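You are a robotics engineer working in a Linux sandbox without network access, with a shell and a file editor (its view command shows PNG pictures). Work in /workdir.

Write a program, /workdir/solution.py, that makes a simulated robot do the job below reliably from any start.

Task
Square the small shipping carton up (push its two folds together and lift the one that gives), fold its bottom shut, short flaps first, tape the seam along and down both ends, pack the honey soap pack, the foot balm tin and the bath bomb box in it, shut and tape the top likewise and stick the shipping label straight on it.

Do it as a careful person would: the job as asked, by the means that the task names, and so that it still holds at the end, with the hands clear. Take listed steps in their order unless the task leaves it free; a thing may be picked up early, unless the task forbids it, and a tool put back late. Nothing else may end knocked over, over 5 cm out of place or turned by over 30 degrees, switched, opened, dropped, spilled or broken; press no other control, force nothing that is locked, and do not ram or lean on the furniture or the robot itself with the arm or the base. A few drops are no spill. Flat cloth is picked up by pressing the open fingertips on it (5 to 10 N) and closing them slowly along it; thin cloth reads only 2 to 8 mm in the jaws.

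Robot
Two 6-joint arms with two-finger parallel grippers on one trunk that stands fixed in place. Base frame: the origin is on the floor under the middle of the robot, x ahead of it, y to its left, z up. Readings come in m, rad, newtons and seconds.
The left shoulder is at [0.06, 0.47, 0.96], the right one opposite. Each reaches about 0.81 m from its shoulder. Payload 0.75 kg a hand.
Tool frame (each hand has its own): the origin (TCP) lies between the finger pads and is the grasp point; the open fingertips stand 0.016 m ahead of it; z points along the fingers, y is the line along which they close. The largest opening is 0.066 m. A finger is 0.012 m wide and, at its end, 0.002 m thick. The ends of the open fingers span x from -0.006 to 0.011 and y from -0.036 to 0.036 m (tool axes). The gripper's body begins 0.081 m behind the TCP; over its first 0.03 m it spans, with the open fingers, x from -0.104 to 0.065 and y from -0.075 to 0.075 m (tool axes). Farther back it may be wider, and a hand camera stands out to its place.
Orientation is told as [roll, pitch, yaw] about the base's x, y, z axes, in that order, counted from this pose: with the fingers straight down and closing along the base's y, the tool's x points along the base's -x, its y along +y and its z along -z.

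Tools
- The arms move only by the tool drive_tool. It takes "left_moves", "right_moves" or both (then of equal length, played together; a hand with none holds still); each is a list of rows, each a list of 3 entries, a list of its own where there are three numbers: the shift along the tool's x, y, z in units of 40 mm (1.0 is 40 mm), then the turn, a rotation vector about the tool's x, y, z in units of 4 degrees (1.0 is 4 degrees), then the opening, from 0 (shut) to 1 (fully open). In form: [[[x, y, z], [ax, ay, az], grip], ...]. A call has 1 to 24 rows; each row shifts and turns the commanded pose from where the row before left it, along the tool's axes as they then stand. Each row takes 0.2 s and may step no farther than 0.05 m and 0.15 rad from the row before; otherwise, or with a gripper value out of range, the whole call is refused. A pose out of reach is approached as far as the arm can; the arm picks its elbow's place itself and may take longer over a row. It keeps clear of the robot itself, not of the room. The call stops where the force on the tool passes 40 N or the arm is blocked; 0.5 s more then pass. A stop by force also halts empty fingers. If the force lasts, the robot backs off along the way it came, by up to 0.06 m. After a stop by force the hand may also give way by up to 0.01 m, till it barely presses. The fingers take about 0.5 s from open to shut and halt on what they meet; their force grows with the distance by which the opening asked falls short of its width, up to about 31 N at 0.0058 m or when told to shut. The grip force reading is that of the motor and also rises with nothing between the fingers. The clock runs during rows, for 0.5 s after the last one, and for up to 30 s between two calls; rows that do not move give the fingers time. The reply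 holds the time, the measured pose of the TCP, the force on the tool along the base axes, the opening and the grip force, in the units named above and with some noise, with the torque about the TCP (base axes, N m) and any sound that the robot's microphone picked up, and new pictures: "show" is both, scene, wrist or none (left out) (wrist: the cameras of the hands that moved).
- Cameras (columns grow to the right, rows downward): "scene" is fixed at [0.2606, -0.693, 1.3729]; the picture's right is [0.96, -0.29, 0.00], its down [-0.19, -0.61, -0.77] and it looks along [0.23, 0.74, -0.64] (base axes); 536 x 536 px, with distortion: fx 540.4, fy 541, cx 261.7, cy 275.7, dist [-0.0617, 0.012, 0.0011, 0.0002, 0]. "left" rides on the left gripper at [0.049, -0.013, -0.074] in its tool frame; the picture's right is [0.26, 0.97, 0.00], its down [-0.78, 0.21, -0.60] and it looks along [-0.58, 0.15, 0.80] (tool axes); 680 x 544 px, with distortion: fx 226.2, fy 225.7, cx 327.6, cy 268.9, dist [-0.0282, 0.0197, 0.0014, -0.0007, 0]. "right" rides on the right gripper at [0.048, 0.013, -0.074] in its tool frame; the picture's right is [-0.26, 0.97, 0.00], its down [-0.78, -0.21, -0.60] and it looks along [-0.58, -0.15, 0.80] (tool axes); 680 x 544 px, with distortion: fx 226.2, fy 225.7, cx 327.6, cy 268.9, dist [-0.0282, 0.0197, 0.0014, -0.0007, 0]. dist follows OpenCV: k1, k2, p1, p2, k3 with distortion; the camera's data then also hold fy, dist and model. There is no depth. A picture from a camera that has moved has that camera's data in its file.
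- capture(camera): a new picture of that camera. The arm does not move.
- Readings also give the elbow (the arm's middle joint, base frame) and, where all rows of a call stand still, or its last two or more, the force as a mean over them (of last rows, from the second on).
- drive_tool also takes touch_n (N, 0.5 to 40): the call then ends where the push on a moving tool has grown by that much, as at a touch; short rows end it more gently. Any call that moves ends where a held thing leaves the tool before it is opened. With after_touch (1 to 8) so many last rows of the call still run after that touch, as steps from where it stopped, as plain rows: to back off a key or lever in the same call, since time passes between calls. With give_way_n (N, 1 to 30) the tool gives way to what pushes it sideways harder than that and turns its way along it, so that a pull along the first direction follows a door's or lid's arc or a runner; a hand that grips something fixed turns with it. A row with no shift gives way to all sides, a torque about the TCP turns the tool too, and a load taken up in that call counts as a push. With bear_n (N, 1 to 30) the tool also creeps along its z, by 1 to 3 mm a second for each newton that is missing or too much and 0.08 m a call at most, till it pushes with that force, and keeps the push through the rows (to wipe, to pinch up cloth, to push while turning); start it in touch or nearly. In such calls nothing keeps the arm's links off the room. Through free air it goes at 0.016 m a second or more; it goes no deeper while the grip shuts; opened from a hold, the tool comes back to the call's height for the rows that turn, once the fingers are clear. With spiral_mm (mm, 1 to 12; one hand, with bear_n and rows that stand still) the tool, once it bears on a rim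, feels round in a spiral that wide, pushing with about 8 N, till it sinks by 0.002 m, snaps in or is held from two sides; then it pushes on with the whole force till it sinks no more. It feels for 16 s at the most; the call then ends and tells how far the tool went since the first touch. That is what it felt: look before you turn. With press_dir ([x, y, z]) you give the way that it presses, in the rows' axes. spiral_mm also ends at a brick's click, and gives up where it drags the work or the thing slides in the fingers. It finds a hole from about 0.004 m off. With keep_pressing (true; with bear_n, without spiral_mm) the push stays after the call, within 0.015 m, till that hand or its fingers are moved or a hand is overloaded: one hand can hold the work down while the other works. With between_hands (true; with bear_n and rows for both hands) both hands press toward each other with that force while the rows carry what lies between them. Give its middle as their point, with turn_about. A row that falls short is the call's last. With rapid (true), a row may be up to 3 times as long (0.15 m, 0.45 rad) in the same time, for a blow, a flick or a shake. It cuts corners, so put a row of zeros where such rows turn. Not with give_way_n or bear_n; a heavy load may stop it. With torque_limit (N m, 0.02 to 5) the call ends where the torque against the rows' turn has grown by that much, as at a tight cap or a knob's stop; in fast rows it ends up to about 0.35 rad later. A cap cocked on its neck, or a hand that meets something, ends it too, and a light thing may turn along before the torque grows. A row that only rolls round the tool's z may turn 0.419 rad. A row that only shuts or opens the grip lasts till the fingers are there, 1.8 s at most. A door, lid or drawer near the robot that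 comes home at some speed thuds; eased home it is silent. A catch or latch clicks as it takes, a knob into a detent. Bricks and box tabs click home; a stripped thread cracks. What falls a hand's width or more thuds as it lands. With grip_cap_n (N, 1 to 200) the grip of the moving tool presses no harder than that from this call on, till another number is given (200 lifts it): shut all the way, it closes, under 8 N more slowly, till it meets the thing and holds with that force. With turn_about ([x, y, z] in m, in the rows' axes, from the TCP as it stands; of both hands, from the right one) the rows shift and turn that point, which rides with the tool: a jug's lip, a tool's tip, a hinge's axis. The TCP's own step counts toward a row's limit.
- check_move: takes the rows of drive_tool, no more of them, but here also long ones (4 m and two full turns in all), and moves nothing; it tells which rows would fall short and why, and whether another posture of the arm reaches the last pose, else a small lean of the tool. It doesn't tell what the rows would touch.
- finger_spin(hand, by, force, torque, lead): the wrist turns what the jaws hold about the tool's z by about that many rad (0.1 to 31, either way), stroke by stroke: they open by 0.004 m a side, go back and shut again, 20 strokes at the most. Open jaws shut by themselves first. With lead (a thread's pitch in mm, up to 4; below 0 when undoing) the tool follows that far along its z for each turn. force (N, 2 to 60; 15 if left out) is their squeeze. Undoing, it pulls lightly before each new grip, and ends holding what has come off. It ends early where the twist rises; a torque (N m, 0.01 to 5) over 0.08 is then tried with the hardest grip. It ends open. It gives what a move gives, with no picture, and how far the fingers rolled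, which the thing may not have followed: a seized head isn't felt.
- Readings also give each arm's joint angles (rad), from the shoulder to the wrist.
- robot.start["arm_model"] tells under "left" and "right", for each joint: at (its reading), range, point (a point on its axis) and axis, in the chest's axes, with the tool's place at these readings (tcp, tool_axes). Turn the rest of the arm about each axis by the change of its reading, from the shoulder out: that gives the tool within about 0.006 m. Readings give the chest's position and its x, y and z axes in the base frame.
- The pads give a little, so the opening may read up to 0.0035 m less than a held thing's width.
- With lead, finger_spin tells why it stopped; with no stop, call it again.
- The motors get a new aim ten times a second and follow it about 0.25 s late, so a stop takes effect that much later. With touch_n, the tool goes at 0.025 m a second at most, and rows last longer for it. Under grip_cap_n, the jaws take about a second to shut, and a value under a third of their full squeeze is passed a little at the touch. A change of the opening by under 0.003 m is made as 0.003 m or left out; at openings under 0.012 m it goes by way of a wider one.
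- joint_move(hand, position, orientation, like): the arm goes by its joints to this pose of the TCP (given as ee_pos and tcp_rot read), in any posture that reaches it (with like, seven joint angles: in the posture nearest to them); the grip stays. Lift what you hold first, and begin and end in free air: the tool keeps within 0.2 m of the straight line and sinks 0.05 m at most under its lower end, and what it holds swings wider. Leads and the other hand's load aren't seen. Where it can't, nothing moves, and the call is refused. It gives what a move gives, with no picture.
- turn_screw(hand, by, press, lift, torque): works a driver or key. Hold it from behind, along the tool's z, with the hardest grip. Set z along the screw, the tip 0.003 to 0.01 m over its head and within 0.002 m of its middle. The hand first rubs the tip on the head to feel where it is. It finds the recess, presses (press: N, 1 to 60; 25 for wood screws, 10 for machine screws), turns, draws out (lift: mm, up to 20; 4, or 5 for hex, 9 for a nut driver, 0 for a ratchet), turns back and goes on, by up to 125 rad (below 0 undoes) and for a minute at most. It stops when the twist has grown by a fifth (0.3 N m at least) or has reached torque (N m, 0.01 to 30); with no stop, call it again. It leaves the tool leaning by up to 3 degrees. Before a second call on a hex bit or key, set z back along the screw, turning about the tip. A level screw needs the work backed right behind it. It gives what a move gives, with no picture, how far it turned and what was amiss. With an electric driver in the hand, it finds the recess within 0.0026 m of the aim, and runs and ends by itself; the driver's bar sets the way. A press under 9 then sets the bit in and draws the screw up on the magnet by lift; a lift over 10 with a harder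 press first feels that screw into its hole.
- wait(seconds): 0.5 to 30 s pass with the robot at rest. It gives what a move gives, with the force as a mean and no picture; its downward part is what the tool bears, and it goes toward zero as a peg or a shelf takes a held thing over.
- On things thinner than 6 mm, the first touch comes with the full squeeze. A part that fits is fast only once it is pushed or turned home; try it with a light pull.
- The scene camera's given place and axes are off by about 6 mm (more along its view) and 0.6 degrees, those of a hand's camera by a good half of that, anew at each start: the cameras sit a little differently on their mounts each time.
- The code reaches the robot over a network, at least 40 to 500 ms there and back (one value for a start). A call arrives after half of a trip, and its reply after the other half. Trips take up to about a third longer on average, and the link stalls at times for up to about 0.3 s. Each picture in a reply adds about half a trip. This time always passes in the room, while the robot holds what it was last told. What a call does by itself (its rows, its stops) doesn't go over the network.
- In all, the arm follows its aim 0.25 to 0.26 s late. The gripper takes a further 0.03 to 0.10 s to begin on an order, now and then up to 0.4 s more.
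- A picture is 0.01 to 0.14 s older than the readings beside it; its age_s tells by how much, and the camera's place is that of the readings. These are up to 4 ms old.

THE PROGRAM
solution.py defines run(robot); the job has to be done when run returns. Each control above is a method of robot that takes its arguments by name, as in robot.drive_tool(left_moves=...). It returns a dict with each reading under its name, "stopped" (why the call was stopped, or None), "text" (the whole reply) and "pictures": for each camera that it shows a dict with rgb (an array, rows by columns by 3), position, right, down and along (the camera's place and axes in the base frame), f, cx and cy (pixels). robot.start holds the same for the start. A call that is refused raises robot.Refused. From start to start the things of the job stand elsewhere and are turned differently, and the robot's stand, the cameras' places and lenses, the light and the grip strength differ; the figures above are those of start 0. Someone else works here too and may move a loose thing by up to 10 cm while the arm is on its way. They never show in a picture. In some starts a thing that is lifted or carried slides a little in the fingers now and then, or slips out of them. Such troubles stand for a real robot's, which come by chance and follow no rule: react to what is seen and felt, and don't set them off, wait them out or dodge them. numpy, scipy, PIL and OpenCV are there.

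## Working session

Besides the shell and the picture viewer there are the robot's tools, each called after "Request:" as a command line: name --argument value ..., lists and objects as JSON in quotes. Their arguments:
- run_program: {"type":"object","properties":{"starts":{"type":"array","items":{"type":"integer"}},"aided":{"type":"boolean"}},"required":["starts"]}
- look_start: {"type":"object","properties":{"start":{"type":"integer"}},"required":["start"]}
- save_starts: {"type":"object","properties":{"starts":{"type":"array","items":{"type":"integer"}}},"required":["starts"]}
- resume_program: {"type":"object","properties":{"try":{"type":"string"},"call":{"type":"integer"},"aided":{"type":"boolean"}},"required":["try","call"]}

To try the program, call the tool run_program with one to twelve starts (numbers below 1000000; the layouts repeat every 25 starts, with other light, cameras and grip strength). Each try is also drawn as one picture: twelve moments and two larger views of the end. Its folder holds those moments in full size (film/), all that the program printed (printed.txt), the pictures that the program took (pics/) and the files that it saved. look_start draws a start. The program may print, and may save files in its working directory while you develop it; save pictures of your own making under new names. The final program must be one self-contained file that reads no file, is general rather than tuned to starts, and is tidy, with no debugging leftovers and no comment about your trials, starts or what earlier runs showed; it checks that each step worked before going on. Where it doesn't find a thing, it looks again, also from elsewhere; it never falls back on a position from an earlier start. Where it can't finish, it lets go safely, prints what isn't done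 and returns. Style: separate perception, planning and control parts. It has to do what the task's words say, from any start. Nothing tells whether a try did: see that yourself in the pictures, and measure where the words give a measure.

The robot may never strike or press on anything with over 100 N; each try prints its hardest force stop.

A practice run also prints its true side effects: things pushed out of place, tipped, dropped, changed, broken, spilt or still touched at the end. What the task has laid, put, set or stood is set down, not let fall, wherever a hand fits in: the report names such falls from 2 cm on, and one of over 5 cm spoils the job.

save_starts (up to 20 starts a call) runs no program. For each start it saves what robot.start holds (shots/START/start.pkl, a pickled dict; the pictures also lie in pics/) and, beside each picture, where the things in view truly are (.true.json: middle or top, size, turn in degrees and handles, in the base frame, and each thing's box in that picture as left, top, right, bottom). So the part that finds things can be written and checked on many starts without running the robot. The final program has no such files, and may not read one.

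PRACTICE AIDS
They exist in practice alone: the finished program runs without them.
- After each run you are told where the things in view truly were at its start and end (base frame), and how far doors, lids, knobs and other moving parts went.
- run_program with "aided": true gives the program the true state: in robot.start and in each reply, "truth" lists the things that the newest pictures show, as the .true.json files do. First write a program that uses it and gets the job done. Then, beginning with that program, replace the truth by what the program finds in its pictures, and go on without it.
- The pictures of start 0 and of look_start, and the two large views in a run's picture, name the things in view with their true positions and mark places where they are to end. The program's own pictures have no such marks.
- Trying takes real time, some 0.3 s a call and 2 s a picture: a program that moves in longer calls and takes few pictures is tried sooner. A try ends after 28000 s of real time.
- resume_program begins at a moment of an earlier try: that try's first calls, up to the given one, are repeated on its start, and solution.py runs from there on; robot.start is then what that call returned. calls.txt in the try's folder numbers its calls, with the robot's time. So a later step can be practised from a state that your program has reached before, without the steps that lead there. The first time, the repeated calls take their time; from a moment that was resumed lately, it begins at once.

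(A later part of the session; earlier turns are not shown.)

```bash
cd /workdir && cat src/d_ways.py
```

```text
from c_see import *

# ======================================================================
# Planning: the ways of the hands for each piece of work
#
# A way is a list of poses that begins in free air. Where a piece of work
# can be done in several ways, they come in the order of preference.
# ======================================================================

PINCH_OPENING = 0.036
GUN_HANG = 51.2 * DEG
GUN_GRIP = np.array([-0.195, 0.032, -0.007])
ROLLER_IN_HAND = np.array([0.164, 0.032, 0.119])
ROLLER_RADIUS = 0.012
GUN_HANDLE = 0.02
TURNING_AXIS = -0.028
LABEL_ASIDE = 0.035
LABEL_HANG = 33
CREASE_FORCE = (6.0, 6.0, 4.5, 4.5)


def ramp(value, *points):
    """Piecewise linear through (value, result) points."""
    return np.interp(value, *zip(*points))


def steps(first, last, size):
    return np.linspace(first, last, 1 + max(1, int(np.ceil(abs(last - first) / size))))


def carry(thing, goal, lift, flip=np.zeros(3)):
    """A thing's places as it is lifted, turned by flip about its own axes, and set down at the goal."""
    yaw = azimuth_of((goal.R @ (thing.R @ turn(flip)).T)[:, 0]) * DEG
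    shift = goal.middle - thing.middle
    size = max(np.linalg.norm(shift) / 0.06, abs(yaw) / 0.3, np.linalg.norm(flip) / 0.3, 1)
    aloft = [thing.centred(thing.middle + f * shift, about_z(f * yaw) @ thing.R @ turn(f * flip)) for f in steps(0, 1, 1 / size)]
    return [thing] + [place.resting(TABLE + lift) for place in aloft[:-1] + [goal]] + [goal]


def holding(grip, places):
    """The poses of a hand that keeps its grip on a thing through its places."""
    return [grip.carried(places[0], place) for place in places]


def bracing(pose, way):
    """The poses of a hand that stays where it is and takes up the level pushes of the other hand's way."""
    return [pose.but(push=pose.push - other.push * (1, 1, 0)) for other in way]


def watch_ways(hand, point):
    """Where a hand's camera has a point in the part of its picture that the fingers leave free."""
    toward = azimuth_of(point - SHOULDER[hand])
    for distance, elevation, swerve in itertools.product((0.22, 0.3), (58, 45, 72), (0, 25, -25)):
        yield [Pose(point, aim(toward + SIDE[hand] * swerve, elevation), OPEN).back(distance)]


def twins(good):
    """The good with its axes turned in each way that leaves its shape as it is."""
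    return [good.at(good.p, good.R @ about_z(a * DEG)) for a in range(0, 360, good.symmetry or 30)]


def grip_on(good, tilt):
    """A grip across the top of one of the goods, along its y, with the wrist tilted toward its x."""
    R = good.R @ axes(-np.sin(tilt * DEG) * X - np.cos(tilt * DEG) * Z, X)
    return tip_at(good.p + (good.shape[..., 2].max() - 0.015) * good.R[:, 2], R, np.ptp(good.shape[..., 1]) + 0.004)


def transfer_way(grip, places):
    """Come from above, take a thing through its places, and leave upward."""
    way = holding(grip, places)
    return [grip.but(0.06 * Z, OPEN), grip.but(width=OPEN)] + way[1:] + [way[-2].but(0.02 * Z)]


def slots(carton, good, arrangement):
    """Places for one of the goods in the carton, out of the short flaps' sweep, and the grips that fit in there.

    The hand leans toward the carton's middle, both across and along the seam.
    """
    end, side = arrangement
    for along, across in {SOAP.name: ((-0.03, -0.027), (-0.03, 0.027)), TIN.name: ((0.03, -0.033 * side),),
                          BOMB.name: ((0.028, 0.033 * side),)}[good.name]:
        R = carton.R @ about_y((-8 if end * along > 0 else 4) * DEG) @ about_z(-np.sign(across) * 90 * DEG)
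        goal = good.centred(carton.middle + carton.R @ (end * along, across, 0), R).resting(TABLE + 2 * CARD + 0.006)
        yield goal, grip_on(goal, 20)


def drag_ways(places):
    """Slide the flat carton under the pressed tips of the open fingers."""
    carton = places[0]
    for along, yaw in itertools.product((0.0, 0.05, -0.05), (0, 90, -90, 180)):
        point = np.append((carton.middle + along * carton.R[:, 0])[:2], TABLE + 2 * CARD + 0.002)
        yield transfer_way(tip_at(point, aim(carton.azimuth + 90 + yaw, 90), OPEN), places)


def stop_pose(carton, elevation):
    """The left fingertips on the table, against the lying carton's near fold."""
    c, s = np.cos(elevation * DEG), np.sin(elevation * DEG)
    point = carton.p - (LENGTH / 2 + CARD * np.sin(carton.fold * DEG) + 0.011 * s) * carton.R[:, 0]
    return tip_at(np.append(point[:2], TABLE + 0.006 * c), aim(carton.azimuth, elevation), OPEN, -4 * Z)


def stop_way(carton):
    outside = stop_pose(carton, 70 if carton.fold < 45 else 45).but(-0.005 * carton.R[:, 0], push=(0, 0, 0))
    return [outside.but(0.035 * Z), outside]


def stop_leaving_way(carton):
    """The stop at the upright near wall, and its way out from under that wall before it leans over."""
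    stop, seam = stop_pose(carton.bent(0, 90), 45), carton.R[:, 0]
    return [stop, stop.but(-0.015 * seam + 0.03 * Z, push=(0, 0, 0)), stop.but(-0.12 * seam + 0.16 * Z, push=(0, 0, 0))]


def far_fold(carton, fold):
    """Where the far and the left wall of the lying carton meet when it is opened to an angle."""
    return carton.p + carton.R @ (LENGTH / 2 * X + WIDTH * heading(fold))


def opening_way(carton):
    """Push the far fold toward the near one and lift it, so that the creases give and it stays a little open."""
    seam, R = carton.R[:, 0], aim(carton.azimuth + 180, 50)

    def pose(fold, force):
        return tip_at(far_fold(carton, fold) + 0.0035 * seam - 0.005 * Z, R, OPEN, -force * seam)

    outside, leaving = pose(2, 0).but(0.012 * seam), pose(22, 0).but(0.025 * seam)
    return ([outside.but(0.035 * Z), outside, pose(2, 2).but(push=-2 * seam - 3 * Z), pose(2, 11).but(push=-11 * seam - 2 * Z)]
            + [pose(a, ramp(a, (25, 11), (60, 7))) for a in (5, 10, 20, 30, 45, 60, 45, 30)] + [pose(24, 2), leaving])


def straddle_pose(carton, fold, push=(0, 0)):
    """The right hand astride the far fold, one finger on the far wall and one on the left wall."""
    seam = carton.R[:, 0]
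    place = far_fold(carton, fold) - ramp(fold, (70, 0.03), (92, 0.022), (135, 0.002)) * seam + 0.007 * Z
    return Pose(place, aim(carton.azimuth + 180, 70, 90), OPEN, -push[0] * seam - push[1] * Z)


def bending_ways(carton):
    """The three parts of opening the carton wide: half way, to square, and beyond so that it comes back square."""
    seam, start = carton.R[:, 0], min(carton.fold, 85)
    beside = straddle_pose(carton, start).but(0.02 * seam + 0.003 * Z)
    half = [beside.but(0.04 * Z), beside] + [straddle_pose(carton, a, (4, 0)) for a in steps(start, max(start, 50), 10)]
    square = [straddle_pose(carton, a, (5, ramp(a, (80, 0), (92, 10)))) for a in steps(max(start, 50), 92, 10)]
    beyond = [straddle_pose(carton, a, (ramp(a, (92, 5), (105, 1), (135, 4)), ramp(a, (100, 20), (115, 8), (137, 13))))
              for a in steps(92, 137, 8)]
    back = [straddle_pose(carton, a).but(0.004 * Z) for a in (135, 120, 105)]
    return half, square, beyond + back + [back[-1].but(0.05 * Z)]


def pinch_ways(carton, side, places=(0.0,), tilts=(0, 20, -20, 35, -35)):
    """Onto a flap's free edge, at a place along its hinge."""
    hinge, along, _ = carton.hinge(side)
    outward, _ = carton.flap_axes(side, carton.flap(side))
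    for tilt, place, facing in itertools.product(np.array(tilts) * DEG, places, (1, -1)):
        R = axes(np.sin(tilt) * along - np.cos(tilt) * outward, facing * along)
        grip = Pose(hinge + 0.06 * outward + place * along, R, PINCH_OPENING)
        yield [grip.but(0.04 * outward), grip]


def lugging_way(pinch, places):
    """Pinch a flap and take the carton through its places by it."""
    return pinch[:1] + holding(pinch[1], places) + [pinch[0].carried(places[0], places[-1])]


def shaping_ways(shapes, side):
    """Pinch a flap and keep hold of it while the carton goes through these shapes."""
    for ways in zip(*(pinch_ways(shape, side) for shape in shapes)):
        yield ways[0][:1] + [way[1] for way in ways] + ways[-1][:1]


def corner_ways(places, hand, elevations, height, force):
    """The open fingertips astride an upright corner, so that two hands hold the shut carton along its diagonal."""
    side = SIDE[hand]
    point = side * ((LENGTH / 2 + CARD) * X - (WIDTH / 2 + CARD) * Y + OPEN / 2 * heading(125)) + height * Z

    def pose(place, elevation, facing, gap=0.0):
        ahead, tips = side * place.R @ heading(145), facing * place.R @ heading(55)
        down = np.tan(elevation * DEG) * (tips * tips[2] - Z)
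        return tip_at(place.middle + place.R @ point - (gap + 0.008 * np.sin(np.arctan(np.linalg.norm(down)))) * ahead,
                      axes(ahead + down, cross(tips, ahead + down)), OPEN, (gap == 0) * force * side * place.R @ heading(162))

    for how in itertools.product(elevations, (1, -1)):
        first, last = ([pose(place, *how, 0.04).but(0.04 * Z), pose(place, *how, 0.008)] for place in (places[0], places[-1]))
        yield first + [pose(place, *how) for place in places] + last[::-1]


def turning_places(carton, sense):
    """The carton's places as it is lifted off its open flaps, turned over about its diagonal and set down."""
    axis = Pose(carton.middle + TURNING_AXIS * Z, np.eye(3))
    places = [carton.carried(axis, Pose(np.append(axis.p[:2], TABLE + 0.18), turn(sense * a * carton.R @ heading(145))))
              for a in steps(0, np.pi, 0.3)]
    return [carton] + places + [places[-1].resting(TABLE + 0.002)]


def finger_on_flap(carton, side, angle, radius, elevation, lean, facing):
    """A fingertip just over a flap's outer face. The hand comes from outside and leans along the hinge."""
    hinge, along, out = carton.hinge(side)
    outward, face = carton.flap_axes(side, angle)
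    ahead = -np.cos(elevation * DEG) * out - np.sin(elevation * DEG) * Z
    R = axes(np.cos(lean * DEG) * ahead - np.sin(lean * DEG) * along, facing * along)
    return tip_at(hinge + radius * outward + 0.003 * face, R), R[:, 1] * np.sign(-R[:, 1] @ out)


def creasing_push(carton, side, angle):
    """The push that folds a flap on to an angle."""
    return -ramp(angle - carton.flap(side), (0, 0), (15, CREASE_FORCE[side])) * carton.flap_axes(side, angle)[1]


def hook_way(carton, side):
    """Bend a short flap far into the carton, so that it stays level. The outer finger's pad does not slide on the card
    and so keeps the carton square. The hand leans to the right, for which its tips keep to the left."""
    facing, way = 1 if side == NEAR else -1, []
    for a in steps(min(carton.flap(side), 80) - 12, 162, 15):
        pose, inward = finger_on_flap(carton, side, a, ramp(a, (30, 0.062), (90, 0.052), (162, 0.049)),
                                      ramp(a, (0, 70), (45, 75), (90, 85), (135, 88), (160, 98)), 32 * facing, facing)
        way.append(pose.but(0.015 * inward + 0.048 * carton.across, 0.03, creasing_push(carton, side, a)))
    return [way[0].back(0.03)] + way


def fork_pose(carton, side, place, width, *finger):
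    pose, inward = finger_on_flap(carton, side, *finger)
    return pose.but(place * carton.R[:, 0] - width / 2 * inward, width)


def fork_ways(carton, side, place):
    """Fold a long flap down with the upper finger; the lower one ends against the wall."""
    out = carton.wall(side)[2]
    for lean, facing in itertools.product((0, 20, -20, 35, -35), (1, -1)):
        way = [fork_pose(carton, side, place, ramp(a, (-30, 0.03), (20, OPEN)), a, ramp(a, (20, 0.062), (50, 0.049), (90, 0.047)),
                         ramp(a, (-45, 25), (0, 40), (20, 50)), lean, facing).but(push=creasing_push(carton, side, a))
               for a in steps(min(carton.flap(side), 60) - 15, 90, 13)]
        yield [way[0].but(0.01 * out + 0.02 * Z)] + way + [way[-1].but(-0.003 * out)]


def steady_ways(carton):
    """Hold the shut carton by its left top edge, clear of the tape."""
    out = carton.wall(LEFT)[2]
    for lean, place, facing in itertools.product((0, 20, 35), (0.04, 0.0), (1, -1)):
        pose = fork_pose(carton, LEFT, place, 0.045, 90, 0.032, 48, lean, facing)
        yield [pose.but(0.02 * out + 0.04 * Z), pose.but(0.01 * out + 0.02 * Z), pose]


def seam_point(carton, along=0.0, across=0.0, up=0.0):
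    """A point counted from the middle of the shut flaps' outer face."""
    return carton.middle + carton.R @ np.array([along, across, HINGE_HEIGHT[RIGHT] + CARD / 2 + up])


def hold_ways(carton):
    """Close both long flaps with one finger on each, near the end where the tape arrives last."""
    seam = carton.R[:, 0]
    for lean, facing in itertools.product((0.0, 0.15, 0.3), (-1, 1)):
        way = [tip_at(seam_point(carton, -0.07, 0, 0.064 * np.cos(a * DEG)),
                      axes(ramp(a, (50, lean + 0.3), (80, lean)) * seam - Z, facing * seam),
                      min(OPEN, 2 * (0.079 - 0.064 * np.sin(a * DEG)))) for a in steps(45, 90, 10)]
        yield [way[0].back(0.04)] + way


def gun_ways(gun):
    """Onto the lying gun's handle from above, and up until the gun hangs free."""
    for swerve in (0, 6, -6, 12, -12):
        grip = Pose(gun.p + gun.R @ GUN_GRIP, axes(-Z, gun.R @ heading(swerve)), 0.046)
        yield [grip.but(0.07 * Z), grip, grip.but(0.08 * Z), grip.but(0.26 * Z)]


def gun_in_hand():
    """The tape gun in tool axes, as it hangs from a hand that took it from above."""
    nose = np.array([np.sin(GUN_HANG), 0, np.cos(GUN_HANG)])
    return GUN_FROM_AHEAD.at(ROLLER_IN_HAND, np.stack([nose, -Y, cross(nose, -Y)], 1))


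def tape_ways(carton, gun):
    """The legs of a taping stroke for a gun given in tool axes: up the far wall, along the top, down the near wall.

    Each leg is the way up to where the roller is just off the card, and the way over which it rolls.
    """
    seam, end = carton.R[:, 0], LENGTH / 2 + CARD + ROLLER_RADIUS

    def roller(along, up, lean, push=(0, 0)):
        c, s = np.cos(lean * DEG), np.sin(lean * DEG)
        nose, roll = s * seam - c * Z, c * seam + s * Z
        R = np.stack([nose, roll, cross(nose, roll)], 1) @ gun.R.T
        return Pose(seam_point(carton, along, 0, up) - R @ gun.p, R, 0.0, push[0] * seam + push[1] * Z)

    far = ([roller(end + 0.015, 0.06, -5).but(-0.03 * carton.across), roller(end + 0.022, -0.02, -8), roller(end + 0.012, -0.058, -10)],
           [roller(end, up, -10, (-5.5, 0)) for up in (-0.058, -0.012, -0.003)])
    top = ([roller(end + 0.003, 0.022, -8), roller(0.106, 0.024, -6), roller(0.106, 0.017, -5)],
           [roller(along, ROLLER_RADIUS, lean, (0, -8)) for along, lean in ((0.106, -5), (0.055, 0), (-0.02, 10), (-0.107, 10))])
    near = ([roller(-0.107, 0.022, 35), roller(-end - 0.012, 0.022, 50), roller(-end - 0.012, -0.006, 53)],
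            [roller(-end, up, 53, (5, 0)) for up in (-0.006, -0.06)])
    return far, top, near, ([roller(-0.15, -0.06, 40), roller(-0.18, -0.03, 25), roller(-0.19, 0.04, 10)], [])


def peeling_ways(label):
    """Onto the label's free end, and up and over the feeder so that it peels off."""
    ahead = label.R[:, 0]
    for elevation, roll in itertools.product((20, 30), (-90, 90)):
        grip = Pose(label.p - 0.055 * ahead + 0.005 * Z, aim(azimuth_of(ahead), elevation, roll), 0.024)
        yield ([grip.but(-0.035 * ahead + 0.04 * Z), grip.but(-0.03 * ahead + 0.012 * Z), grip]
               + [grip.but(x * ahead + z * Z) for x, z in ((0.002, 0.015), (0.012, 0.04), (0.025, 0.07), (0.025, 0.1), (0, 0.15))])


def label_in_hand(grip):
    """The peeled label in tool axes, for a grip with the jaws' y up or down."""
    droop = 13 * DEG * np.sign(-grip.R[2, 1])
    ahead = np.cos(droop) * Z + np.sin(droop) * Y
    return LABEL.at(0.055 * ahead, np.stack([ahead, X, cross(ahead, X)], 1))


def label_place(carton):
    """The label as it is to lie on the carton: along the seam, on the left flap."""
    return LABEL.at(seam_point(carton, 0, LABEL_ASIDE), carton.R)


def laying_ways(carton):
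    """Touch down with the hanging label's far end, lower the held end round it, and draw the fingers out."""
    seam, end = carton.R[:, 0], label_place(carton).p + 0.057 * carton.R[:, 0]
    for roll in (-90, 90):
        arc = [Pose(end + 0.111 * (np.sin(a * DEG) * Z - np.cos(a * DEG) * seam) + 0.002 * Z, aim(carton.azimuth, 20, roll), 0.0)
               for a in steps(LABEL_HANG, 6, 9)]
        loose = arc[-1].but(0.004 * Z, 0.012)
        yield [arc[0].but(0.04 * Z)] + arc + [loose, loose.but(-0.04 * seam + 0.006 * Z), loose.but(-0.05 * seam + 0.07 * Z)]


def dabbing_ways(carton, places):
    """The shut fingertips over places along the label, and down on each."""
    label = label_place(carton)
    for elevation, swerve, roll in itertools.product((60, 48), (20, 0, 40), (0, 180, 90, -90)):
        R = aim(carton.azimuth + 90 + swerve, elevation, roll)
        spots = [tip_at(label.p + label.R @ (along, across, 0.003), R, 0.0) for along, across in places]
        yield [spots[0].but(0.05 * Z)] + [spot.but(lift * Z) for spot in spots for lift in (0.014, 0.0, 0.014)]
```

```bash
cd /workdir && cat src/d_plan.py
```

```text
from d_ways import *

# ======================================================================
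# Planning: postures, ways through free air and choice among ways of working
# ======================================================================

AMPLE = 0.012
ENOUGH = 0.005
PACKING_LIFT = 0.185
TILTS = (0, 20, -20, -38, 34)
ASIDE, BETWEEN = np.array([0.5, 0.42]), np.array([0.38, 0.05])
DABS = ((0.03, 0), (0.0, 0), (-0.025, 0), (-0.048, 0), (0.048, 0))
ARRANGEMENTS = list(itertools.product((1, -1), repeat=2))
REST = np.array([5.0, -25.0, 110.0, 0.0, 85.0, -60.0]) * DEG
SURVEY = np.array([[45, 15, 85, 5, 60, 10], [70, -10, 100, -20, 70, 115], [65, 10, 110, -40, 80, -25],
                   [75, -20, 145, 85, -35, 90], [45, 15, 100, 160, -40, -5], [15, 0, 110, -155, -50, -20],
                   [35, 25, 70, -160, -90, 15], [-10, -5, 120, 0, 65, -90]]) * DEG


def leeway(qs):
    """How far a series of postures keeps from joint limits, jumps, a straight wrist and the own forearm, in m."""
    limits = 0.1 * np.minimum(qs - JOINT_MIN, JOINT_MAX - qs).min()
    smooth = 0.03 * (1.5 - np.abs(np.diff(qs, axis=0)).max(initial=0))
    straight = 0.1 * (np.abs(qs[:, 4]).min() - 0.06)
    cramped = 0.1 * (2.2 - np.abs(qs[:, 4]) - 0.45 * np.maximum(0, np.sign(qs[:, 4]) * -np.cos(qs[:, 5]))).min()
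    return min(limits, smooth, straight, cramped)


def sweep(linkage, first, last, width, held):
    """The blocks of an arm, and of what it holds, on the way from one posture to another."""
    found = []
    for q in np.linspace(first, last, 2 + int(np.abs(last - first).max() / (5 * DEG))):
        pose = linkage.forward(q)
        found += [arm_blocks(linkage, q, width), pose.p + held @ pose.R.T]
    return np.concatenate(found)


def halts(linkage, first, last):
    """Postures that cut a swing into pieces over which the hand keeps near a straight line."""
    places = np.array([linkage.forward(q).p for q in np.linspace(first, last, 9)])
    stray = np.linalg.norm(places - np.linspace(places[0], places[-1], 9), axis=1).max()
    if stray < 0.14 and places[:, 2].min() > places[[0, -1], 2].min() - 0.03:
        return [last]
    middle = (first + last) / 2
    return halts(linkage, first, middle) + halts(linkage, middle, last)


def ways_out(linkage, q):
    """Postures above and behind a posture, by way of which it may be left or reached."""
    pose = linkage.forward(q)
    poses = [pose.but(0.06 * Z), pose.but(0.14 * Z), pose.back(0.06), pose.back(0.06).but(0.1 * Z)]
    found = [other for other in (linkage.nearest(p, q) for p in poses) if other is not None and np.abs(other - q).max() < 1.5]
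    return [q] + found + [q - np.array([0, 0.35, 0, 0, 0, 0]), np.concatenate([[q[0] / 2, -0.3, 1.45], q[3:]])]


def route(linkage, start, goal, width, obstacles, held=NOTHING):
    """Postures by which the arm swings clear of the obstacles from one posture to another."""
    outs, ins = ways_out(linkage, start), ways_out(linkage, goal)
    paths = [[start, a, b, goal] for a in outs for b in ins]
    paths += [[start, a, middle, b, goal] for a in outs for b in ins for middle in (outs[-1], ins[-1])]
    paths.sort(key=lambda path: sum(0.3 + np.abs((b - a) * (2, 2, 2, 1, 1, 0.5)).max()
                                    for a, b in zip(path, path[1:]) if a is not b))
    known = {}

    def room(a, b):
        if (id(a), id(b)) not in known:
            known[id(a), id(b)] = clearance(sweep(linkage, a, b, width, held), obstacles)
        return known[id(a), id(b)]

    tightest = min(room(start, start), room(goal, goal))
    for wanted in (0.025, 0.012, 0.004):
        for path in paths:
            if all(room(a, b) >= min(wanted, room(a, a) - 0.002, room(b, b) - 0.002) and room(b, b) >= min(wanted, tightest)
                   for a, b in zip(path, path[1:])):
                return [q for a, b in zip(path, path[1:]) if a is not b for q in halts(linkage, a, b)]
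    raise Failed("no free way for the arm")


def spot_of(carton):
    return np.append(carton.middle[:2], carton.azimuth)


def apart(spot, other):
    return np.linalg.norm((spot - other) * (1, 1, 0.002))


class Stroke:
    """A way that a hand can follow: its postures, the blocks of the arm at each, and the least room it leaves.

    The partner is the other hand's stroke, and the places are those of the thing that is moved.
    """

    def __init__(self, room, hand=None, way=None, postures=None, blocks=None, partner=None, places=()):
        self.room, self.hand, self.way = room, hand, way
        self.postures, self.blocks, self.partner, self.places = postures, blocks, partner, places

    @property
    def hands(self):
        return {self.hand} | (set() if self.partner is None else self.partner.hands)

    @property
    def swept(self):
        return np.concatenate([self.blocks.reshape(-1, 8, 3), NOTHING if self.partner is None else self.partner.swept]
                              + [place.blocks() for place in self.places])


def best(strokes, wanted=AMPLE):
    """The first stroke with the room that is wanted, or else the one with the most."""
    top = Stroke(-1.0)
    for stroke in strokes:
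        top = max(top, stroke, key=lambda one: one.room)
        if top.room >= wanted:
            break
    return top


class Planner:
    """Chooses among ways, and chooses where the carton is to stand for them."""

    def __init__(self, world):
        self.world = world
        self.linkage = {hand: world.rig.linkage(hand) for hand in HANDS}
        self.fixed = np.concatenate([TRUNK, world.leaflet.blocks(), world.feeder.blocks()])
        self.floor = -1.0

    def obstacles(self, moved):
        """The fixed things, and the loose ones but for the carton and those that are named as moved."""
        return np.concatenate([self.fixed] + [thing.bulk() for name, thing in self.world.things.items()
                                              if name not in ("carton", LABEL.name, *moved)])

    def strokes(self, hand, ways, near=NOTHING, partner=None, together=False, held=NOTHING, others=NOTHING, places=(), moved=()):
        """Strokes along the ways. The fingers may touch what is near; the partner moves along or has ended its way."""
        linkage, near, around = self.linkage[hand], np.concatenate([near, TABLE_TOP]), self.obstacles(moved)
        others = np.concatenate([around, others])
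        for way in ways:
            slack = min([AMPLE if partner is None else partner.room] + [linkage.slack(pose) for pose in way])
            if slack <= max(self.floor, 0.0):
                yield Stroke(slack - AMPLE)
                continue
            for qs in np.unwrap([linkage.postures(pose) for pose in way], axis=0).swapaxes(0, 1):
                room = min(slack, leeway(qs))
                if room <= max(self.floor, 0.0):
                    yield Stroke(room - AMPLE)
                    continue
                bodies = np.array([body_blocks(linkage, q) for q in qs])
                blocks = np.concatenate([bodies, [np.concatenate([finger_blocks(p), p.p + held @ p.R.T]) for p in way]], 1)
                room = min(room, clearance(blocks.reshape(-1, 8, 3), others, AMPLE),
                           clearance(bodies.reshape(-1, 8, 3), near, AMPLE) + 0.008)
                if places and room > self.floor:
                    room = min(room, clearance(np.concatenate([place.blocks() for place in places]), around, AMPLE) + 0.002)
                if partner is not None and room > self.floor:
                    pairs = zip(blocks, partner.blocks) if together else [(blocks.reshape(-1, 8, 3), partner.blocks[-1])]
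                    room = min([room] + [clearance(a, b, 0.025) - 0.005 for a, b in pairs])
                yield Stroke(room, hand, way, qs, blocks, partner, places)

    def pair(self, first, second):
        """The best stroke of those that second gives for each of the first strokes as its partner."""
        return best(stroke for one in first
                    for stroke in (second(one) if one.room > max(self.floor, 0.0) else [one]))

    def both(self, left_ways, right_ways, places):
        """The right hand's stroke, with the left hand's as its partner that moves along."""
        right_ways = list(right_ways)
        return self.pair(self.strokes("left", left_ways, places=places),
                         lambda left: self.strokes("right", right_ways, NOTHING, left, True, places=places))

    def watch(self, hand, point, obstacles):
        return best(self.strokes(hand, watch_ways(hand, point), others=obstacles + 0.03 * Z))

    def putting(self, hand, grip, lift, obstacles=NOTHING, moved=GOODS_NAMES):
        return best(self.strokes(hand, [[grip.but(lift * Z), grip]], others=obstacles, moved=moved))

    def transfer(self, good, goals, lift, obstacles, moved):
        """The stroke that takes one of the goods to the first goal, given with its grip, that a hand can bring it to."""
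        picks = {}

        def strokes():
            for (goal, grip), hand in ((pair, hand) for pair in itertools.islice(goals, 700) for hand in HANDS):
                if self.putting(hand, grip, lift, obstacles, moved).room <= 0:
                    continue
                for k, twin in sorted(enumerate(twins(good)), key=lambda one: -one[1].R[:, 0] @ goal.R[:, 0]):
                    pick = grip.carried(goal, twin)
                    key = hand, k, round(pick.R[2, 0], 2)
                    if key not in picks:
                        picks[key] = self.putting(hand, pick.but(width=OPEN), lift, obstacles, moved).room
                    if picks[key] > 0:
                        places = carry(twin, goal, lift)
                        yield from self.strokes(hand, [transfer_way(pick, places)], others=obstacles, places=places, moved=moved)

        return best(strokes(), ENOUGH)

    def arranging(self, carton, arrangement):
        """The room that the left hand has to bring the goods into the carton in an arrangement."""
        return min(max(self.putting("left", grip, PACKING_LIFT).room for _, grip in slots(carton, good, arrangement))
                   for good in GOODS)

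    def arrangement(self, carton):
        return max(ARRANGEMENTS, key=lambda one: self.arranging(carton, one))

    def packing(self, carton):
        yield Stroke(self.arranging(carton, self.arrangement(carton)))

    def packing_in(self, good, carton, arrangement, moved=()):
        return self.transfer(good, slots(carton, good, arrangement), PACKING_LIFT, carton.blocks(), [good.name, *moved])

    def free_places(self, good, near):
        """Places for one of the goods on the free table, the nearest to a point first."""
        spots = map(np.array, itertools.product(np.arange(0.22, 0.63, 0.025), np.arange(-0.15, 0.55, 0.025)))
        taken = np.concatenate([self.obstacles([good.name]), self.world.carton.blocks()])
        for spot, yaw in itertools.product(sorted(spots, key=lambda one: np.linalg.norm(one - near)), (0, 45, 90, 135)):
            if yaw < max(good.symmetry, 1):
                goal = good.centred(spot, about_z((azimuth_of(SHOULDER["left"][:2] - spot) + yaw) * DEG)).resting(TABLE + 0.002)
                if self.world.margin(goal.blocks()) > 0.02 and clearance(goal.blocks(), taken) > 0.03:
                    yield goal

    def putting_down(self, good, goals):
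        grips = ((twin, grip_on(twin, tilt)) for goal in goals for tilt in TILTS for twin in twins(goal))
        return self.transfer(good, grips, 0.06, self.world.carton.blocks(), [good.name])

    def parking(self, good, carton, moved):
        """The stroke that takes one of the goods to where it is out of the way and can be packed from later.

        If no hand reaches both places, the stroke takes it to where the left hand can go on with it.
        """
        arrangement = self.arrangement(carton)
        aside = (goal for goal in self.free_places(good, ASIDE) if self.packing_in(goal, carton, arrangement, moved).room > ENOUGH)
        between = (goal for goal in self.free_places(good, BETWEEN) if np.linalg.norm(goal.p - good.p) > 0.05
                   and self.putting("left", grip_on(goal, 20).but(width=OPEN), 0.06, moved=[good.name]).room > ENOUGH)
        direct = self.putting_down(good, itertools.islice(aside, 12))
        return direct if direct.room > 0 else self.putting_down(good, between)

    def drag(self, carton, goal):
        places = carry(carton, goal, 0.0)
        return best(stroke for hand in HANDS[::-1] for stroke in self.strokes(hand, drag_ways(places), places=places))

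    def opening(self, carton):
        """The right hand's stroke that first opens the flat carton, with the left hand's stop as its partner."""
        return self.pair(self.strokes("left", [stop_way(carton)]),
                         lambda stop: self.strokes("right", [opening_way(carton)], partner=stop))

    def bending(self, carton):
        """The right hand's stroke that opens the carton wide, with the left hand's stop as its partner."""
        stop = best(self.strokes("left", [stop_way(carton) + stop_leaving_way(carton)]))
        stroke = best(self.strokes("right", [sum(bending_ways(carton), [])]))
        stroke.partner, stroke.room = stop, min(stroke.room, stop.room)
        return stroke

    def lugging(self, carton, *goals, lift=0.0, flip=np.zeros(3)):
        """The stroke of a hand that takes the carton by a flap to the first of the goals that it can."""
        blocks, pinches = carton.blocks(), []
        for hand, side in (("left", NEAR), ("right", FAR), ("left", LEFT), ("right", RIGHT)):
            for way in pinch_ways(carton, side, (0.0, 0.025, -0.025), (0, 20, -20, 35, -35, 48, -48)):
                if (carton.flap(side) < 20 and best(self.strokes(hand, [way])).room > max(self.floor, 0.0)
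                        and clearance(way[1].p + HAND_BODY @ way[1].R.T, blocks, 0.01) > 0.003):
                    pinches.append((hand, way))
        return best((stroke for goal in goals if pinches for places in [carry(carton, goal, lift, flip)] for hand, way in pinches
                     for stroke in self.strokes(hand, [lugging_way(way, places)], places=places)), 0.008)

    def caging(self, carton, goal):
        """Both hands slide the shut carton to a goal."""
        places = carry(carton, goal, 0.0)
        return self.both(*(corner_ways(places, hand, (45, 30, 60), 0.005, 7) for hand in HANDS), places)

    def moving(self, carton, goal):
        """The stroke that brings the carton to a goal, or else the first of two that do."""
        mover = self.drag if carton.flat else self.caging if carton.shut else self.lugging
        direct = mover(carton, goal)
        if direct.room > ENOUGH / 2:
            return direct
        ends = spot_of(carton), spot_of(goal)
        shifts = itertools.product(np.arange(-0.12, 0.07, 0.03), np.arange(-0.12, 0.13, 0.04), range(-60, 61, 20))
        vias = (carton.placed(spot, spot[2]) for spot in sorted((np.mean(ends, 0) + shift for shift in shifts),
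                                                                key=lambda one: sum(apart(one, end) ** 2 for end in ends)))
        for via in itertools.islice((via for via in vias if self.footing(via) > 0), 60):
            first = mover(carton, via)
            if first.room > ENOUGH / 2 and mover(via, goal).room > ENOUGH / 2:
                return first
        return direct

    def shaping(self, shapes, left, right):
        """Both hands pinch opposite flaps and take the carton through these shapes."""
        return self.both(shaping_ways(shapes, left), shaping_ways(shapes, right), shapes)

    def truing(self, carton):
        return self.shaping([carton, carton.bent(0, 90 + 2 * np.sign(90 - carton.fold)).centred(carton.middle)], NEAR, FAR)

    def splaying(self, carton):
        start = carton.flap([LEFT, RIGHT])
        return self.shaping([carton.folded([LEFT, RIGHT], start + f * (-75 - start)) for f in steps(0, 1, 0.2)], LEFT, RIGHT)

    def turning(self, carton):
        """Both hands squeeze the carton and turn it over."""
        return best(self.both(*(corner_ways(places, hand, (20,), TURNING_AXIS, 12) for hand in HANDS), places)
                    for places in (turning_places(carton, sense) for sense in (1, -1)))

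    def standing_up(self, carton, station):
        """The stroke that stands the lying carton up, at its station or else somewhere near."""
        nearby = (station.placed(carton.middle + (x, y, 0), carton.azimuth + yaw)
                  for yaw, x, y in itertools.product((30, 60, 0, -30), (0, -0.05), (0.05, 0, -0.05)))
        goals = [goal for goal in (station, *nearby) if self.footing(goal) > 0]
        return self.lugging(carton, *goals, lift=0.025, flip=-np.pi / 2 * X)

    def squaring(self, carton, station):
        yield self.opening(carton)
        yield self.bending(carton.bent(0, 20))
        slid = carton.at(carton.p - 0.03 * carton.R[:, 0])
        yield Stroke(clearance(slid.bent(0, 135).blocks(), self.obstacles(())))
        yield self.standing_up(slid.bent(0, 90), station)
        yield self.standing_up(carton.bent(0, 90), station)

    def short_flap(self, carton, side):
        """One hand pinches another flap, then the other hand hooks the short flap."""
        hand, brace = HANDS if side == NEAR else HANDS[::-1]
        hook = best(self.strokes(hand, [hook_way(carton, side)]))
        if hook.room <= max(self.floor, 0.0):
            return hook
        pinches = pinch_ways(carton, FAR, (0.04, 0.025)) if side == NEAR else pinch_ways(carton, LEFT, (0.06, 0.03, 0.0))
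        return self.pair(self.strokes(brace, pinches, carton.blocks()),
                         lambda pinch: self.strokes(hand, [hook.way], partner=pinch))

    def long_flaps(self, carton):
        """One hand folds its flap and stays on it while the other folds its own. A pinch braces a first flap that is fresh."""
        near = carton.folded([RIGHT, LEFT], 90).blocks()
        first, second = sorted((("right", RIGHT), ("left", LEFT)), key=lambda one: carton.flap(one[1]) < BENT)

        def at(place):
            def forks(hand, side, partner=None):
                return self.strokes(hand, fork_ways(carton, side, place), near, partner)

            pinches = self.strokes("left", pinch_ways(carton, LEFT, (-place,)), near)
            leading = best(forks(*first)) if carton.flap(first[1]) > BENT else self.pair(pinches, lambda one: forks(*first, one))
            return self.pair([leading], lambda one: forks(*second, one))

        return best(map(at, (0.0, -0.03)))

    def hold(self, carton):
        return best(self.strokes("left", hold_ways(carton), carton.folded(range(4), 90).blocks()))

    def taping(self, carton, gun):
        """The gun's stroke from the far to the near end."""
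        way = [pose for coming, rolling in tape_ways(carton, gun) for pose in coming + rolling]
        return best(self.strokes("right", [way], carton.blocks(), held=gun.bulk(), moved=[GUN.name]))

    def steady(self, carton, taping):
        """The left hand's stroke that holds the carton while the gun goes over its second half."""
        return best(self.strokes("left", steady_ways(carton), carton.blocks(), others=taping.blocks[10:].reshape(-1, 8, 3)))

    def fetching(self, gun):
        return best(self.strokes("right", gun_ways(gun), moved=[GUN.name]))

    def peeling(self, label, carton):
        """The left hand's stroke that takes the label off the feeder, which its fingers come close to."""
        without_feeder = copy.copy(self)
        without_feeder.fixed = np.concatenate([TRUNK, self.world.leaflet.blocks()])
        return best(without_feeder.strokes("left", peeling_ways(label),
                                           self.world.feeder.blocks(), others=carton.blocks()))

    def laying(self, carton):
        """The left hand's stroke that lays the label."""
        return best(self.strokes("left", laying_ways(carton), carton.blocks()))

    def dabbing(self, carton, places, laying=None):
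        """The right hand's stroke that presses the label on; the left hand may still hold it."""
        holder = NOTHING if laying is None else laying.blocks[-4:].reshape(-1, 8, 3)
        return best(self.strokes("right", dabbing_ways(carton, places), carton.blocks(), others=holder))

    def labelling(self, carton):
        laying = self.laying(carton)
        yield laying
        yield self.dabbing(carton, DABS[:1], laying) if laying.way else laying
        yield self.dabbing(carton, DABS)
        yield self.peeling(self.world.things[LABEL.name], carton)

    def short_flaps(self, carton):
        square = carton.bent(0, 90).centred(carton.middle)
        if carton.flap(FAR) < LEVEL:
            yield self.short_flap(square.folded(NEAR, 90), FAR)
        if carton.flap(NEAR) < LEVEL:
            yield self.short_flap(square, NEAR)
            yield self.truing(carton)

    def sealing(self, carton):
        shut = carton.folded(range(4), 90)
        taping = self.taping(shut, gun_in_hand())
        yield taping
        yield self.hold(shut)
        yield self.steady(shut, taping) if taping.way else taping
        if min(carton.flap([RIGHT, LEFT])) < BENT:
            yield self.long_flaps(carton.folded([FAR, NEAR], 90))

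    def footing(self, carton):
        """The room that a standing carton has to the table's edges and to the fixed things."""
        blocks, overhang = carton.blocks(), 0.02 if carton.angles[5] < BENT else 0.045
        return min((self.world.margin(blocks[:4]) + overhang) / 2, clearance(blocks, self.obstacles(()), AMPLE))

    def room_for(self, carton, work, floor=-1.0):
        """The least room in a piece of work; the count stops as soon as it is down to the floor."""
        self.floor, room = floor, self.footing(carton)
        strokes = work(carton)
        while room > floor and (stroke := next(strokes, None)):
            room = min(room, stroke.room)
        self.floor = -1.0
        return room

    def station(self, carton, work, azimuths):
        """The carton turned and shifted to a place nearby where the work has room, and that room."""
        def room_at(spot, floor):
            return self.room_for(carton.placed(spot, spot[2]), work, floor)

        top = here = spot_of(carton)
        room = self.room_for(carton, work)
        spots = list(map(np.array, itertools.product(np.arange(0.28, 0.58, 0.03), np.arange(-0.32, 0.2, 0.03), azimuths)))
        for size in (None, 0.015, 0.015, 0.008, 0.008):
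            if size:
                spots = [top + np.array(step) * (size, size, 400 * size) for step in itertools.product((-1, 0, 1), repeat=3)]
            for spot in sorted(spots, key=lambda one: apart(one, here)):
                if room < 0.008 and (found := room_at(spot, floor := max(room, -0.03) + 0.0005)) > floor:
                    top, room = spot, found
        floor = min(room, 0.008) - 0.002
        for step in np.diag([0.01, 0.01, 3.0]):
            up, down = (len(list(itertools.takewhile(lambda k: room_at(top + k * way, floor) > floor, (1, 2, 3))))
                        for way in (step, -step))
            top = top + step * (up - down) / 2
        return carton.placed(top, top[2]), room
```

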